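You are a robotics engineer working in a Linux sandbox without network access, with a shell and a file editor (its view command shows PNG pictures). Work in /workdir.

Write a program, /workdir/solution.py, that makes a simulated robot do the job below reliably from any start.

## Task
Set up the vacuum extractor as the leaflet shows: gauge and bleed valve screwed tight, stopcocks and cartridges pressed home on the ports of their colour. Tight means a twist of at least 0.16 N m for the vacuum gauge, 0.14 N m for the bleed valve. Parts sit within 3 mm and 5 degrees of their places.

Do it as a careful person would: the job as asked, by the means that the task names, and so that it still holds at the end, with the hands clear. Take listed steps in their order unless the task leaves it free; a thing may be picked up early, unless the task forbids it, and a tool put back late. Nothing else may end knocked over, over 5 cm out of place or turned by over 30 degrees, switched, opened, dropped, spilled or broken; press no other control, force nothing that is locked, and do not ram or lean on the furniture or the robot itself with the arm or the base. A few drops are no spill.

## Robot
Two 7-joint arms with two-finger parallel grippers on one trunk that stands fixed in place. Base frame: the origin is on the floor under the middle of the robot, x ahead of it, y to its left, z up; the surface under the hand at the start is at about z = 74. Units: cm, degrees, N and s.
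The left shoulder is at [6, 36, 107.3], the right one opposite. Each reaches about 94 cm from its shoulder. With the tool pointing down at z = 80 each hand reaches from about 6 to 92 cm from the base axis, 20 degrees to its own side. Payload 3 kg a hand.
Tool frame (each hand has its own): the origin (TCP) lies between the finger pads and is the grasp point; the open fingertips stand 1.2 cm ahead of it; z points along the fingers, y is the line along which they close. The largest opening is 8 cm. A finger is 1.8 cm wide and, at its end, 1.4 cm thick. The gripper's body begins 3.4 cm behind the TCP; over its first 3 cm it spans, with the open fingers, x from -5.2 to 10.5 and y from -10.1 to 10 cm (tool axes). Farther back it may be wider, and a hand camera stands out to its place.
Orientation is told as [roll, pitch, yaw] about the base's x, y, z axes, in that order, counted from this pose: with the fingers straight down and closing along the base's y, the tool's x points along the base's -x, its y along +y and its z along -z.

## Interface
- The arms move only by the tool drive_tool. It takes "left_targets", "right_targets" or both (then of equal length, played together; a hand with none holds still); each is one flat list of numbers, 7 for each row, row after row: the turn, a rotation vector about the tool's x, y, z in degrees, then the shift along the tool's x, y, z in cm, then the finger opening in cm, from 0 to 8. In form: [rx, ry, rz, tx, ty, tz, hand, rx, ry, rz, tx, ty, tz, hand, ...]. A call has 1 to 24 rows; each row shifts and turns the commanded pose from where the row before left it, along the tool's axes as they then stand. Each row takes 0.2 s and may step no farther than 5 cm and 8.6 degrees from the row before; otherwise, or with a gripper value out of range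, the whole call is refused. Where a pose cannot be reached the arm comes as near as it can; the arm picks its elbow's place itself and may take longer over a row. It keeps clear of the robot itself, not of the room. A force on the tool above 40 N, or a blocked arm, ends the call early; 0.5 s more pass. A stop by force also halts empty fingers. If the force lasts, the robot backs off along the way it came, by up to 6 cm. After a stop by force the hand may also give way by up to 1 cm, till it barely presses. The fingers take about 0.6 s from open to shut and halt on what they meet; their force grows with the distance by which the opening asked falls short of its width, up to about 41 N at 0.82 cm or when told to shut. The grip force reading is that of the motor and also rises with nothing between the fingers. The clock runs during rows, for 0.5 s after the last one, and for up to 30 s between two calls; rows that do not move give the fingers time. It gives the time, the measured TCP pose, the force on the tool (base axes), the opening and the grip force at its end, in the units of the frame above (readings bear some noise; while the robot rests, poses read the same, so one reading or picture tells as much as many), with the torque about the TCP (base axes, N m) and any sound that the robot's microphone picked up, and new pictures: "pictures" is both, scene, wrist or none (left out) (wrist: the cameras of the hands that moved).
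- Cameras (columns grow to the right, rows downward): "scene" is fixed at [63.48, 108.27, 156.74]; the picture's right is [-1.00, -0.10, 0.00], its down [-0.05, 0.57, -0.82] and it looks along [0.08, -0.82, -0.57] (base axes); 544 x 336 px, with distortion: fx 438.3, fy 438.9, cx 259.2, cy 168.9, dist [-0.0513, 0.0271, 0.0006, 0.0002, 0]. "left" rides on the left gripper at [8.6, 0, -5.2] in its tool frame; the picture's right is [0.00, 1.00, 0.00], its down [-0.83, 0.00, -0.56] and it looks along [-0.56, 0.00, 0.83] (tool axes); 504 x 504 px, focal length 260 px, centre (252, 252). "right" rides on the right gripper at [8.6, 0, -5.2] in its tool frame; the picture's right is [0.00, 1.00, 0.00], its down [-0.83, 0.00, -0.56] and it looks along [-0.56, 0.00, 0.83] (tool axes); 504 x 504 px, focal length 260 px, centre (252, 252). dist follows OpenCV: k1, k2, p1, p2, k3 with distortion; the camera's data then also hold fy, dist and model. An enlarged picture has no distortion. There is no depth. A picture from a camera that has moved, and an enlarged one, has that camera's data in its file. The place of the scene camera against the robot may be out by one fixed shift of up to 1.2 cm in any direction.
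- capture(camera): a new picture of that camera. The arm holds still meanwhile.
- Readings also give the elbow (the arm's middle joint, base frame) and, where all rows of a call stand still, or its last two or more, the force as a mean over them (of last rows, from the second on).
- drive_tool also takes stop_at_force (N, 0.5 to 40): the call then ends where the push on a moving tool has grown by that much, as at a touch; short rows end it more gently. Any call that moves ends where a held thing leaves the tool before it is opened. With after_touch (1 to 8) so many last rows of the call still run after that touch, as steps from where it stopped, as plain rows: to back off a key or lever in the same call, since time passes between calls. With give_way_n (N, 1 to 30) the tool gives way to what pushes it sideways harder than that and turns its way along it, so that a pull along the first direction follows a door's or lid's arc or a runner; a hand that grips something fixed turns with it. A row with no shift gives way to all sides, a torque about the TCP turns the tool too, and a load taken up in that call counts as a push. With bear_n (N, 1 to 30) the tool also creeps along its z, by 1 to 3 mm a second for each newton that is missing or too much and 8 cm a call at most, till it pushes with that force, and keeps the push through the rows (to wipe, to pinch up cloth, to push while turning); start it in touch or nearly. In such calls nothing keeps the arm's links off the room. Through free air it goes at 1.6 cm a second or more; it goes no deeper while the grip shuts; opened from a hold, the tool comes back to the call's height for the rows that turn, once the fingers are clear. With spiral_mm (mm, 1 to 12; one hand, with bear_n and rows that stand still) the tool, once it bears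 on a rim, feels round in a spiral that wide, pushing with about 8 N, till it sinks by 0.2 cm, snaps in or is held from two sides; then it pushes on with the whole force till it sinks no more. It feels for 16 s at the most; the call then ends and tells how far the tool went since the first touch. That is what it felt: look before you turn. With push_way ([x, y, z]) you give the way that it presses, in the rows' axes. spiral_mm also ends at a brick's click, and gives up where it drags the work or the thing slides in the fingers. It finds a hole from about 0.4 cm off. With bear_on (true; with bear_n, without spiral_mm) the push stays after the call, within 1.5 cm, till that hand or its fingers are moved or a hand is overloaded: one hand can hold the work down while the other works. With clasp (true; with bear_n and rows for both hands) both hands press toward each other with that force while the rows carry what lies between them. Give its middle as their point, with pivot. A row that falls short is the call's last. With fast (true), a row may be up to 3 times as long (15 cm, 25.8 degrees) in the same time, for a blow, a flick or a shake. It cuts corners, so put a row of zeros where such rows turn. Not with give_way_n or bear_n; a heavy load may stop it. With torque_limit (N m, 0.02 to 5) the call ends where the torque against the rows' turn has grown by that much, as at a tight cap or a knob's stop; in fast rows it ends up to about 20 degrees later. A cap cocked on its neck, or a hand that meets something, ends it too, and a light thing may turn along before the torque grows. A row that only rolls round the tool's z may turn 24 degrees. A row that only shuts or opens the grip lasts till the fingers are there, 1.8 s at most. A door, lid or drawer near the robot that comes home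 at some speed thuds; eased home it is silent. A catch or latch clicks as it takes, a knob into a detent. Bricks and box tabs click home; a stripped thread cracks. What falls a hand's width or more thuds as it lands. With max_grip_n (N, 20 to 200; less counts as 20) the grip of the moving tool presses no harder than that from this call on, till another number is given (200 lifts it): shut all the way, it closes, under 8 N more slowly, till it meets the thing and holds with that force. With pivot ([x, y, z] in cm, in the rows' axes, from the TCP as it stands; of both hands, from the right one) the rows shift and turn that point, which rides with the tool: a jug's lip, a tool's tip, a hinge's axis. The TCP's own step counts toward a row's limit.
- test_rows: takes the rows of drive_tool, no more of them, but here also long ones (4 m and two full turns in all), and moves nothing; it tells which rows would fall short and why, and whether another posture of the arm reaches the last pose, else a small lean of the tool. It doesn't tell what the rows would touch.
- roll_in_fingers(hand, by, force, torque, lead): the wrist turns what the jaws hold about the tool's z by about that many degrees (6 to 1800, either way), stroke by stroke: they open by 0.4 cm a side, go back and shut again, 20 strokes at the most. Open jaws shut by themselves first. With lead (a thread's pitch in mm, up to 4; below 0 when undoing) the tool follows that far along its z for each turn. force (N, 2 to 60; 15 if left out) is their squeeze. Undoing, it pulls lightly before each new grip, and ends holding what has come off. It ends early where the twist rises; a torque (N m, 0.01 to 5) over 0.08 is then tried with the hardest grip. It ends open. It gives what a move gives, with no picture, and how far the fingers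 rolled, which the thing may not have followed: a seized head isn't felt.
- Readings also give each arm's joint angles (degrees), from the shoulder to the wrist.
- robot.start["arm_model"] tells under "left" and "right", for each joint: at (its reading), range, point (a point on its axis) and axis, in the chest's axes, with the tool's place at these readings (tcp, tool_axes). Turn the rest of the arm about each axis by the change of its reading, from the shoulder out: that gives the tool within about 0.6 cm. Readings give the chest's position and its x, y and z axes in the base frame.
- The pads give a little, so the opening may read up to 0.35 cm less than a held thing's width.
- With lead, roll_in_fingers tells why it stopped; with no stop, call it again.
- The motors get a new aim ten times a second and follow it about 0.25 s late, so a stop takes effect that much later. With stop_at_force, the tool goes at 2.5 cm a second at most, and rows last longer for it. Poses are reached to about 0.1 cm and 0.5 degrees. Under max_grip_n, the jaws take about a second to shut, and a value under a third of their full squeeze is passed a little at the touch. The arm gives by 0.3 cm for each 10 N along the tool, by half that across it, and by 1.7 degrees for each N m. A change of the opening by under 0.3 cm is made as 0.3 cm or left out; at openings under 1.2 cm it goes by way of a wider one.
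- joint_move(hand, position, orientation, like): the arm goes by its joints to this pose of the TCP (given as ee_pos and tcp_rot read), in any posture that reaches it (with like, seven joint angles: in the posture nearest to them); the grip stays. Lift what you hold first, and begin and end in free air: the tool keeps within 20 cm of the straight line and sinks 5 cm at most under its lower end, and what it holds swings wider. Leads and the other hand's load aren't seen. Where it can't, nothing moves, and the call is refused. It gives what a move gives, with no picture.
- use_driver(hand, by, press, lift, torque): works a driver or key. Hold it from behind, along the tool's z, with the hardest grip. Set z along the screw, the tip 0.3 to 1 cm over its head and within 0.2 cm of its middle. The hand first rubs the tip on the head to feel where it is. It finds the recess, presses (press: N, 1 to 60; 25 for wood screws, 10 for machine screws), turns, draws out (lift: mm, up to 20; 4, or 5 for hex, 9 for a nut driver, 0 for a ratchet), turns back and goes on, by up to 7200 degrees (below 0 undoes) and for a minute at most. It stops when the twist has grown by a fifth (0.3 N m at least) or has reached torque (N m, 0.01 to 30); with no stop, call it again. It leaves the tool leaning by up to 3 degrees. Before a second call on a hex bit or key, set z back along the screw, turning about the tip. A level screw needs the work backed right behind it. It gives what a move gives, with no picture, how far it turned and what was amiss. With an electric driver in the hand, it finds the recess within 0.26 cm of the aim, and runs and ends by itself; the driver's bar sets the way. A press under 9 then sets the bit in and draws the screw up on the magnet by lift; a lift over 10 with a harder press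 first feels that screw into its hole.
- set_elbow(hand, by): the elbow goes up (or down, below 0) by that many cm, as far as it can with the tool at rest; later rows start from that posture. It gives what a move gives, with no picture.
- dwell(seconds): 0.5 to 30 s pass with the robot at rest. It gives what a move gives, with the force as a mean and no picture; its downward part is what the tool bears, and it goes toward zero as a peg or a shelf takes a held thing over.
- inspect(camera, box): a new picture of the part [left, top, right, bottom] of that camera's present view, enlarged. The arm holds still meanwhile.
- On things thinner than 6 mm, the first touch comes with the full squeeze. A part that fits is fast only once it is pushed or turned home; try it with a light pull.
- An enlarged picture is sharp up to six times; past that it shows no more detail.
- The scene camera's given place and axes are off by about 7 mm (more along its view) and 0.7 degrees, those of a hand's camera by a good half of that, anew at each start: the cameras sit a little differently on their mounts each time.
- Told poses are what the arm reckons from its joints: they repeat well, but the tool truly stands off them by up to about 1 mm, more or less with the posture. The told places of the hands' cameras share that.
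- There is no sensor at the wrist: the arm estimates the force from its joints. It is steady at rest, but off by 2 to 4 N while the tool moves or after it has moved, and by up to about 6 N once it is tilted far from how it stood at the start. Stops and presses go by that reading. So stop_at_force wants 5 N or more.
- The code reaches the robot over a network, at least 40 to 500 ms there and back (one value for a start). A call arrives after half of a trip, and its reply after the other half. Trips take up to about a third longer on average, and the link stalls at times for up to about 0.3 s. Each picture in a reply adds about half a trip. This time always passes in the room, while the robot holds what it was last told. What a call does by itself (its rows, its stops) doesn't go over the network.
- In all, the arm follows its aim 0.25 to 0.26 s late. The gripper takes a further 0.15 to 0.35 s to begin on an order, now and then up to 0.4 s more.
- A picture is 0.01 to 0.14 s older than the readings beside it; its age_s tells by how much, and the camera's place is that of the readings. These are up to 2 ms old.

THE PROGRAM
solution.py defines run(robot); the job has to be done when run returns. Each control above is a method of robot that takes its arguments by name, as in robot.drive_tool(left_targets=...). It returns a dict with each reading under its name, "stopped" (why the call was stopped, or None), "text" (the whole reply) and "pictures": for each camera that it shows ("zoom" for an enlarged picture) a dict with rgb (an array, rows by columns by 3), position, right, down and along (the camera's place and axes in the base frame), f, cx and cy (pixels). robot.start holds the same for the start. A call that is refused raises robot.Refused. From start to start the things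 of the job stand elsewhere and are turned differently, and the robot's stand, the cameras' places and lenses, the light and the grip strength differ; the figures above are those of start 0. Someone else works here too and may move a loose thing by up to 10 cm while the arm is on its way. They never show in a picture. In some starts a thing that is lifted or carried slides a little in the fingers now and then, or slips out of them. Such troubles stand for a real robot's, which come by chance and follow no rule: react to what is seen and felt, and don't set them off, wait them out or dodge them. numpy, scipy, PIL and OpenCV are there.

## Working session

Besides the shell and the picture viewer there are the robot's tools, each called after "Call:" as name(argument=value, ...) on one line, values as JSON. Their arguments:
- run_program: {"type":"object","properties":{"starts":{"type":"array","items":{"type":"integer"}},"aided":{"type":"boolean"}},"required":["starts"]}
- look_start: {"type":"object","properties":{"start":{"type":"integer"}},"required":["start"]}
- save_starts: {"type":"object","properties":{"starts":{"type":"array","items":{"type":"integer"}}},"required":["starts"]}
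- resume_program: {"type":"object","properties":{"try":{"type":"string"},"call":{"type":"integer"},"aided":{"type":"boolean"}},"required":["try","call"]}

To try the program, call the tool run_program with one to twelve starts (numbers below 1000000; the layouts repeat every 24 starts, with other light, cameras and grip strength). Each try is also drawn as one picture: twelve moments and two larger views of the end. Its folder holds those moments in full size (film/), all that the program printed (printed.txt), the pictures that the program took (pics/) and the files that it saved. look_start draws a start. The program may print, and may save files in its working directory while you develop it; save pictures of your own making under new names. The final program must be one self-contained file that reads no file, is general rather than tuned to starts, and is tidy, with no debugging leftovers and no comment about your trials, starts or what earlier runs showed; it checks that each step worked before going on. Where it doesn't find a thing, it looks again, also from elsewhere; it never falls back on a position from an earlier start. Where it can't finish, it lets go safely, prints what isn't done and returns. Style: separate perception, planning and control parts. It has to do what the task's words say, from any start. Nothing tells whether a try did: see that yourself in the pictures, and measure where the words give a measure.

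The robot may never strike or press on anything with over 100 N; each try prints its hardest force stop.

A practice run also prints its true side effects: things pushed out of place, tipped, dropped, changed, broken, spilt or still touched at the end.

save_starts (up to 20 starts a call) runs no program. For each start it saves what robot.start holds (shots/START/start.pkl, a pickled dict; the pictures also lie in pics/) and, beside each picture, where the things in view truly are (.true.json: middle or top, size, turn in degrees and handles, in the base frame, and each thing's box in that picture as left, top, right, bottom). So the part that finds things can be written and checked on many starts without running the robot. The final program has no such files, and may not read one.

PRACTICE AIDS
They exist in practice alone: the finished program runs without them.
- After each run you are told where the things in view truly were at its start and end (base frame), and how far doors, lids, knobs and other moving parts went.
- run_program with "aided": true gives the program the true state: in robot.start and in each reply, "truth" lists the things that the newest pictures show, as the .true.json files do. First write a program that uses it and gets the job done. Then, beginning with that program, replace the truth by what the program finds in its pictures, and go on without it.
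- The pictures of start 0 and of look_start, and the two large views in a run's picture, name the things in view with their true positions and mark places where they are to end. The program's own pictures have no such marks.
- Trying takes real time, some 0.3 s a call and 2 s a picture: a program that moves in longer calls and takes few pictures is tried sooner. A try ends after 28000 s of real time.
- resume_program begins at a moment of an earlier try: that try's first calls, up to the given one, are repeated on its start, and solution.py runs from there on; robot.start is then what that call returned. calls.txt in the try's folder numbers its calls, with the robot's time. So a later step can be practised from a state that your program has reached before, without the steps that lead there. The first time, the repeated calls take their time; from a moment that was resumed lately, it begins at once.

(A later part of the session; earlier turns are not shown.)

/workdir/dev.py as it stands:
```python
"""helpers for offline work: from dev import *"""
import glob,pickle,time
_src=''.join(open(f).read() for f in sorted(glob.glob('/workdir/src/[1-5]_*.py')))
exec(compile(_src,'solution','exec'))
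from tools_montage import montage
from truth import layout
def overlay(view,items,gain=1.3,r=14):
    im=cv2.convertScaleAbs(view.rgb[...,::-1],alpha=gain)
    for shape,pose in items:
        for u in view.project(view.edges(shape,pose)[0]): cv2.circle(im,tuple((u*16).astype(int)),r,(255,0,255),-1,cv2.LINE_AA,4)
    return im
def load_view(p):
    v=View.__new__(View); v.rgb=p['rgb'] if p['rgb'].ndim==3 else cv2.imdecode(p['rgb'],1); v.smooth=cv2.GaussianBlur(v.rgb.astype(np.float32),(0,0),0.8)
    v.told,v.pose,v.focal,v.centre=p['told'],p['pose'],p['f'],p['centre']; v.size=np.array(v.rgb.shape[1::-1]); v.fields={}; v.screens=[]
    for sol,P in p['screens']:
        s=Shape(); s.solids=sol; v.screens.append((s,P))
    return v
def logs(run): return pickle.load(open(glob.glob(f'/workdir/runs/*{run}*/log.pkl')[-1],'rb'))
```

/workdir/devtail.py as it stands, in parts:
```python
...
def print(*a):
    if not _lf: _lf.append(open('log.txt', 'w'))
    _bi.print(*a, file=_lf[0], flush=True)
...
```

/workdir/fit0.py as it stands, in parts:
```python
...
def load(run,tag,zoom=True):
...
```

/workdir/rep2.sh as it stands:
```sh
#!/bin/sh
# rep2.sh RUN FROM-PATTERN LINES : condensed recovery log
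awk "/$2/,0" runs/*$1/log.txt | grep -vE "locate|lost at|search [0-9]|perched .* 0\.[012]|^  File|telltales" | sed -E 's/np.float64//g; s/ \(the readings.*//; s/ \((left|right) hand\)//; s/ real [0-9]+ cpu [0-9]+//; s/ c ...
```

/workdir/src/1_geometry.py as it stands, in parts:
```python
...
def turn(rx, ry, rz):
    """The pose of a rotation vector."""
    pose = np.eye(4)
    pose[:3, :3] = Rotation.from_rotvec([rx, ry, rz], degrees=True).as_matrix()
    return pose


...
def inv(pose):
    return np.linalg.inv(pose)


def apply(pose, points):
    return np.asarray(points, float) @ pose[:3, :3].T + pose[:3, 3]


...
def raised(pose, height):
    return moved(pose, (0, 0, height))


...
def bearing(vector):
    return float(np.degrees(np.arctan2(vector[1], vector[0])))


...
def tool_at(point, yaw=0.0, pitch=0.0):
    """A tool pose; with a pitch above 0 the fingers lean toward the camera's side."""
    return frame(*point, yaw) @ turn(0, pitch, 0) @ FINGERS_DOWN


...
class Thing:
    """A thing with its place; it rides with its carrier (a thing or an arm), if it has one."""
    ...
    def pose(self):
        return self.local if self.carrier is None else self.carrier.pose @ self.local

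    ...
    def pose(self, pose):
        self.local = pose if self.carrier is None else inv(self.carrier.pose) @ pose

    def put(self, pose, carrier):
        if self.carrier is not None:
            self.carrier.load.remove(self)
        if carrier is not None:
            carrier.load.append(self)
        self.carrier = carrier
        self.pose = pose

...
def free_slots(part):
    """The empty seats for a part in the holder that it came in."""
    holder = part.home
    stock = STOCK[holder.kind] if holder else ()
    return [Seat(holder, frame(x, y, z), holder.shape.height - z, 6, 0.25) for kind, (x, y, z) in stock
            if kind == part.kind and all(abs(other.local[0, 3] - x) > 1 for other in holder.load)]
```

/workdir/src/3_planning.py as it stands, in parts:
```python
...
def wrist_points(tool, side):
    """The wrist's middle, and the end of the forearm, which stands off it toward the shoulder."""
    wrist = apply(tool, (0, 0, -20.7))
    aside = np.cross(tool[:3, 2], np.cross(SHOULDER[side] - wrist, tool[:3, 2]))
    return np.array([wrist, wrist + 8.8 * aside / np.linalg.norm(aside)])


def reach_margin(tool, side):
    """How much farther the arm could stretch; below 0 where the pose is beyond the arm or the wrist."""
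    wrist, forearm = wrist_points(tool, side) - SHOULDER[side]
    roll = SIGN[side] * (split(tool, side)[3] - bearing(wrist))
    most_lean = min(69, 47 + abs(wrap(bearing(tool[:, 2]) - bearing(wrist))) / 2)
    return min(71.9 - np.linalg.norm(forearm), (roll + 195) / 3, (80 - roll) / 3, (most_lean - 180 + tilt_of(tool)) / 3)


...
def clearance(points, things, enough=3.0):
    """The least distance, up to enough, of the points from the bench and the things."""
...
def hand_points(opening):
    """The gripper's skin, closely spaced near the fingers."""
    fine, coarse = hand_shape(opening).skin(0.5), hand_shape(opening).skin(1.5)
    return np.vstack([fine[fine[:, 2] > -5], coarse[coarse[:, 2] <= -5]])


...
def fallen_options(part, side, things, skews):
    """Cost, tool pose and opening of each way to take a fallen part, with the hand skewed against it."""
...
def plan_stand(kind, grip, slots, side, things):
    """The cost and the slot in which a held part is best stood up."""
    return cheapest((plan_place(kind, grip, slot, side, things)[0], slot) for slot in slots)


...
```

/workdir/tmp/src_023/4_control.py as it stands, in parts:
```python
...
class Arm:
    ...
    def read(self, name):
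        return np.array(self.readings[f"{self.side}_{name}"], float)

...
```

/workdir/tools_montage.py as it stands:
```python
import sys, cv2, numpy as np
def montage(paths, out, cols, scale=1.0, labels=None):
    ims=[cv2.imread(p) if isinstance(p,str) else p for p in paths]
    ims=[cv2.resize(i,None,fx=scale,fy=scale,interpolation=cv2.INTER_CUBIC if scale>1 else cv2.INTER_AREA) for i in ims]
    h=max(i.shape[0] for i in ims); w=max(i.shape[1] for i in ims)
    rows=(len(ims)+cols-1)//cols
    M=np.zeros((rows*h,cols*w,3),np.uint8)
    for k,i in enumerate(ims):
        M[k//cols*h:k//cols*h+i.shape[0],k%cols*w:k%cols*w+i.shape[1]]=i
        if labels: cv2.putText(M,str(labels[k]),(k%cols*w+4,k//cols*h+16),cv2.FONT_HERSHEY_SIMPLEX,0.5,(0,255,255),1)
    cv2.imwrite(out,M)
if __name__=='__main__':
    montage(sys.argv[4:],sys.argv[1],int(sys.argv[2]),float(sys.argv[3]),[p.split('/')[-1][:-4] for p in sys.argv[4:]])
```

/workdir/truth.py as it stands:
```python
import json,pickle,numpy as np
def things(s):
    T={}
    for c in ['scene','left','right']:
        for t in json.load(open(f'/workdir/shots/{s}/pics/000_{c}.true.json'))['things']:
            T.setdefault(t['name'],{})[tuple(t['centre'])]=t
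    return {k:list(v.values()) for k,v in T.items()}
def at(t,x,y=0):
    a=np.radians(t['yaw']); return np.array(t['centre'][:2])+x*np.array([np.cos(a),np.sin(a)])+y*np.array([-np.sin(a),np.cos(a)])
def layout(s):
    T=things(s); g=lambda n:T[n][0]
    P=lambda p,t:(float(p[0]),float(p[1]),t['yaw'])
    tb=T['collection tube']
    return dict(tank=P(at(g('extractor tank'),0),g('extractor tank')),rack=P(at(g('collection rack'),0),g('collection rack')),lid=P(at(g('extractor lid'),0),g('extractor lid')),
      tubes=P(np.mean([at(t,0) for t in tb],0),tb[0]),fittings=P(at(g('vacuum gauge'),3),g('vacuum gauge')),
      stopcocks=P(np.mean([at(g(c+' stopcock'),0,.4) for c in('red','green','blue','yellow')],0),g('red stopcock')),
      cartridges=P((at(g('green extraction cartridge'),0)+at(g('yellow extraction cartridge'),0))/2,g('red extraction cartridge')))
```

```bash
cd /workdir && cat >> dev.py <<'EOF'
def world(run,call):
    S=pickle.load(open(glob.glob(f'/workdir/runs/*{run}*/states.pkl')[-1],'rb'))[call]
    T=[Thing(e[0],np.array(e[2])) for e in S['things']]
    for t,(k,c,p,i,h,lost,fast,bad) in zip(T,S['things']):
        t.colour,t.lost,t.fast,t.home,t.bad_holds=c,lost,fast,None if h is None else T[h],[np.array(b) for b in bad]
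        if isinstance(i,int): t.put(np.array(p),T[i])
    return T
EOF
cat > tmp/t_r.py <<'EOF'
from dev import *
T=world('028_start100',534); part=[t for t in T if t.lost][0]; things=[t for t in T if t is not part]
part.pose=logs('028_start100')[122]['poses'][0]
O=fallen_options(part,'right',things,(0,180)); slots=free_slots(part)
print(len(O),[s.pose[:3,3].round(1) for s in slots])
for k,(c,tool,o) in enumerate(O):
    g=inv(tool)@part.pose
    if g[2,2]<-0.35: print(k,round(c,2),g[:3,2].round(2),g[:3,3].round(2),o,plan_stand('stopcock',g,slots,'right',things)[0])
g=inv(tool_at(apply(part.pose,(0,0,2.6))+(0,0,0.9),bearing(-part.pose[:,2]),-27))@part.pose
for s in slots:
  for spin in range(0,360,20):
    t=s.pose@turn(0,0,spin)@inv(g); print(spin,'dir %.0f'%bearing(t[:,2]),'m %.1f'%min(reach_margin(t,'right'),reach_margin(raised(t,8),'right')),'c %.2f'%clearance(apply(t,hand_points(2.1)),things,1),'w %.1f'%clearance(wrist_points(t,'right'),things,7),end=' | ')
  print()
EOF
OMP_NUM_THREADS=1 python -c "exec(open('tmp/t_r.py').read())"; ./rep2.sh 028_start100 "== red stopcock" 200 | grep -E "rescue|lay|met|insert|force|slipp" | head -40 | cut -c1-150
```

```text
10 [array([ 71.1, -18.8,  74.7]), array([ 71. , -27.8,  74.7])]
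4 6.67 [ 0.88 -0.   -0.47] [-1.91  0.38  2.17] 2.75 inf
9 6.88 [ 0.88 -0.   -0.47] [-1.16  0.38  1.79] 2.75 inf
0 dir 104 m 1.7 c -0.64 w 7.0 | 20 dir 124 m 1.6 c -0.53 w 6.4 | 40 dir 144 m -4.2 c -0.52 w 5.1 | 60 dir 164 m -8.6 c -1.84 w 7.0 | 80 dir -176 m -11.1 c -1.87 w 7.0 | 100 dir -156 m -11.2 c -0.64 w 7.0 | 120 dir -136 m -8.9 c -0.60 w 7.0 | 140 dir -116 m -4.6 c -0.58 w 4.5 | 160 dir -96 m 1.1 c -0.33 w 0.3 | 180 dir -76 m 2.3 c -0.36 w 0.3 | 200 dir -56 m 2.3 c -0.27 w 5.5 | 220 dir -36 m 2.3 c -0.24 w 7.0 | 240 dir -16 m 2.0 c -0.30 w 7.0 | 260 dir 4 m -2.5 c 0.50 w 7.0 | 280 dir 24 m -2.9 c -0.16 w 7.0 | 300 dir 44 m -8.2 c -0.43 w 7.0 | 320 dir 64 m -16.3 c -0.39 w 7.0 | 340 dir 84 m -23.5 c -0.64 w 7.0 | 
0 dir 104 m 2.3 c -0.34 w 7.0 | 20 dir 124 m 1.0 c -0.53 w 7.0 | 40 dir 144 m -4.3 c -0.52 w 7.0 | 60 dir 164 m -8.0 c -0.71 w 5.8 | 80 dir -176 m -9.6 c -0.92 w 7.0 | 100 dir -156 m -8.8 c -0.92 w 7.0 | 120 dir -136 m -5.8 c -0.93 w 7.0 | 140 dir -116 m -0.9 c -0.46 w 5.2 | 160 dir -96 m 2.3 c -0.54 w 2.5 | 180 dir -76 m 2.3 c -0.64 w 2.1 | 200 dir -56 m 2.3 c -0.53 w 7.0 | 220 dir -36 m 2.3 c -0.52 w 7.0 | 240 dir -16 m 0.4 c 0.35 w 7.0 | 260 dir 4 m -4.2 c 0.50 w 7.0 | 280 dir 24 m -2.8 c -0.16 w 7.0 | 300 dir 44 m -11.5 c -0.43 w 7.0 | 320 dir 64 m -19.3 c -0.39 w 7.0 | 340 dir 84 m -26.2 c -0.47 w 7.0 | 
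the red stopcock slipped in the fingers
  rescue right lean [ 0.  0.  0. -1.] hold [-0.77 -0.18  2.57] axis in tool [-1.    0.    0.04] 2.75 cpu 0
  lay right [ 60.  -42.   75.4] [ -3.  -1.  -0. 100.] (60.06 -44.43 74.64 | dir 101 tilt 89.6) cpu 3
    drive {'stop_at_force': 6}  call 106 t 288.2 [60.02, -41.97, 75.26] [-0.1, 3.3, 99.9] F [0.0, -0.5, 2.1] Tz 0.1 o 1.87 40.9 row 7: touch 
  rescue right lean [  0.   0.   0. 100.] hold [-0.82 -0.18  2.59] axis in tool [-1.    0.    0.01] 2.75 cpu 0
  lay right [ 60.  -42.   75.5] [ -3.  -2.  -0. 120.] (60.89 -44.25 74.64 | dir 120 tilt 89.9) cpu 3
    drive {'stop_at_force': 6}  call 129 t 386.8 [60.07, -42.08, 75.32] [-0.1, 2.7, 119.8] F [-1.5, -0.5, 0.8] Tz 0.05 o 1.89 41.3 row 7: touch 
  rescue right lean [  0.   0.   0. 120.] hold [-0.79 -0.18  2.6 ] axis in tool [-1. -0.  0.] 2.75 cpu 0
  lay right [ 60.  -42.   75.3] [  0.   0.   0. 100.] (60.10 -44.66 74.81 | dir 100 tilt 90.3) cpu 3
    drive {'stop_at_force': 6}  call 153 t 489.9 [60.0, -42.07, 75.22] [0.1, 0.4, 100.2] F [-0.7, 1.1, 1.4] Tz 0.16 o 1.87 41.0 row 7: touch 
  rescue right lean [  0.   0.   0. 100.] hold [-0.87 -0.17  2.6 ] axis in tool [-1.  0. -0.] 2.75 cpu 0
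  lay right [ 60.  -42.   75.3] [  0.   0.   0. 100.] (60.09 -44.68 74.73 | dir 100 tilt 90.4) cpu 3
    drive {'stop_at_force': 6}  call 176 t 588.9 [60.03, -41.98, 75.31] [-0.1, 0.2, 100.3] F [0.1, -0.5, 2.0] Tz 0.26 o 1.87 41.3 row 7: touch 
  rescue right lean [ 0.  0.  0. 99.] hold [-0.03  0.2   2.62] axis in tool [-1.   -0.   -0.08] 2.0 cpu 0
  rescue right lean [  0.   0.   0. 100.] hold [-0.83 -0.17  2.59] axis in tool [-1.   -0.    0.01] 2.75 cpu 0
  lay right [ 60.  -42.   75.4] [ -3.  -2.  -0. 120.] (60.94 -44.34 74.67 | dir 120 tilt 90.4) cpu 2
    drive {'stop_at_force': 6}  call 214 t 744.4 [60.04, -42.01, 75.3] [-0.2, 2.9, 119.8] F [-0.8, -1.6, 1.7] Tz -0.01 o 1.87 40.8 row 7: touch 
  rescue right lean [  0.   0.   0. 118.] hold [-0.83 -0.18  2.59] axis in tool [-1.    0.    0.01] 2.75 cpu 1
  lay right [ 60.  -42.   75.3] [  0.   0.   0. -60.] (59.09 -39.55 74.71 | dir -60 tilt 90.2) cpu 2
    drive {'stop_at_force': 6}  call 239 t 851.9 [60.06, -42.15, 75.33] [-0.3, 0.0, -60.2] F [-0.5, 0.8, 0.9] Tz 0.2 o 1.87 41.0 row 7: touch 
  rescue right lean [  0.   0.   0. 120.] hold [-0.81 -0.16  2.59] axis in tool [1.   0.   0.01] 2.75 cpu 0
  lay right [ 60.  -42.   75.7] [ 0.  0.  0. 60.] (61.63 -39.94 75.06 | dir -120 tilt 89.9) cpu 2
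  rescue right lean [ 0.  0.  0. 60.] hold [-0.84 -0.17  2.6 ] axis in tool [ 1. -0. -0.] 2.75 cpu 0
  lay right [ 60.  -42.   75.3] [ 0.  0.  0. 60.] (61.56 -40.03 74.74 | dir -120 tilt 90.1) cpu 2
    drive {'stop_at_force': 6}  call 287 t 1054.7 [60.03, -42.03, 75.29] [-0.1, 0.0, 60.1] F [-0.7, 1.0, 1.2] Tz 0.02 o 1.87 41.4 row 7: touch 
  rescue right lean [ 0.  0.  0. 60.] hold [-0.86 -0.21  2.61] axis in tool [ 1.    0.   -0.01] 2.75 cpu 0
  lay right [ 60.  -42.   75.3] [ 0.  0.  0. 60.] (61.57 -40.03 74.68 | dir -120 tilt 90.4) cpu 2
    drive {'stop_at_force': 6}  call 311 t 1153.4 [60.07, -42.02, 75.28] [0.0, -0.2, 60.2] F [1.2, 1.1, 1.6] Tz 0.12 o 1.89 40.9 row 7: touch 
  rescue right lean [ 0.  0.  0. 60.] hold [-0.95 -0.21  2.6 ] axis in tool [ 1.  0. -0.] 3.0 cpu 0
  lay right [ 60.  -42.   75.4] [ 0.  0.  0. 60.] (61.51 -40.10 74.67 | dir -120 tilt 90.4) cpu 3
    drive {'stop_at_force': 6}  call 334 t 1246.6 [59.97, -42.02, 75.36] [0.0, -0.3, 60.1] F [-0.9, 0.8, 1.8] Tz 0.13 o 1.87 41.2 row 7: touch 
  rescue right lean [ 0.  0.  0. 60.] hold [-0.88 -0.2   2.6 ] axis in tool [ 1. -0. -0.] 2.75 cpu 0
    drive {'stop_at_force': 7}  call 351 t 1305.1 [59.92, -42.0, 75.35] [-3.8, 0.1, 59.9] F [-1.4, 1.6, 1.4] Tz 0.09 o 2.77 0.0 row 3: touch 
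  lay right [ 60.  -42.   75.5] [ 0.  0.  0. 60.] (61.57 -39.95 74.93 | dir -120 tilt 90.5) cpu 2
  rescue right lean [ 0.  0.  0. 59.] hold [-0.8  -0.2   2.59] axis in tool [ 1.   -0.    0.01] 2.75 cpu 0
    drive {'stop_at_force': 7}  call 375 t 1402.4 [59.94, -41.97, 75.39] [-3.9, 0.6, 59.1] F [0.8, 0.0, 3.4] Tz 0.31 o 2.77 0.0 row 3: touch 
  lay right [ 60.  -42.   75.4] [-1.  0.  0. 60.] (61.61 -39.90 74.67 | dir -120 tilt 90.3) cpu 2
    drive {'stop_at_force': 6}  call 381 t 1442.1 [60.03, -41.93, 75.39] [-0.1, 1.1, 60.0] F [-0.4, 0.4, 2.0] Tz 0.02 o 1.89 40.7 row 7: touch 
  rescue right lean [ 23. -14.   0.  60.] hold [-1.09 -0.15  2.7 ] axis in tool [ 0.89 -0.   -0.46] 2.75 cpu 0
  lay right [ 60.  -42.   75.6] [ 23. -14.   0.  60.] (61.63 -39.96 74.67 | dir -120 tilt 90.0) cpu 2
```

```bash
cd /workdir && ls && wc -l src/*.py && cat exp.sh && cat body.py
```

```text
_e.py
_t.py
_v.py
body.py
dev.py
devtail.py
exp.sh
fit0.py
lib0.py
m_all.py
m_all2.py
m_hand.py
m_lid.py
m_rack.py
m_side.py
pick.py
pics
refine.py
rep.sh
rep2.sh
runs
shots
show.py
solution.py
src
st2py.py
start0
sub.py
t1.py
t_find.py
t_held.py
t_held2.py
t_plan.py
t_plan2.py
t_pose.py
t_search.py
t_spin.py
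t_tank.py
tmp
tools_montage.py
truth.py
  465 src/1_geometry.py
  410 src/2_perception.py
  360 src/3_planning.py
  104 src/4_control.py
  576 src/5_job.py
 1915 total
#!/bin/sh
cat src/[1-5]_*.py devtail.py ${1:-body.py} > solution.py && python -c "import solution"

def run(robot):
    J = Job(Counted(robot))
    try:
        for name, step in J.steps: step()
        print('DONE')
    except Exception:
        print(_tb.format_exc()[-900:])
        for arm in J.arms.values(): say(arm, 'end'); keep(arm.look(), 'end')
    try: J.leave()
    except Exception: print(_tb.format_exc()[-900:])
    mark(J, 'end'); dump()
```

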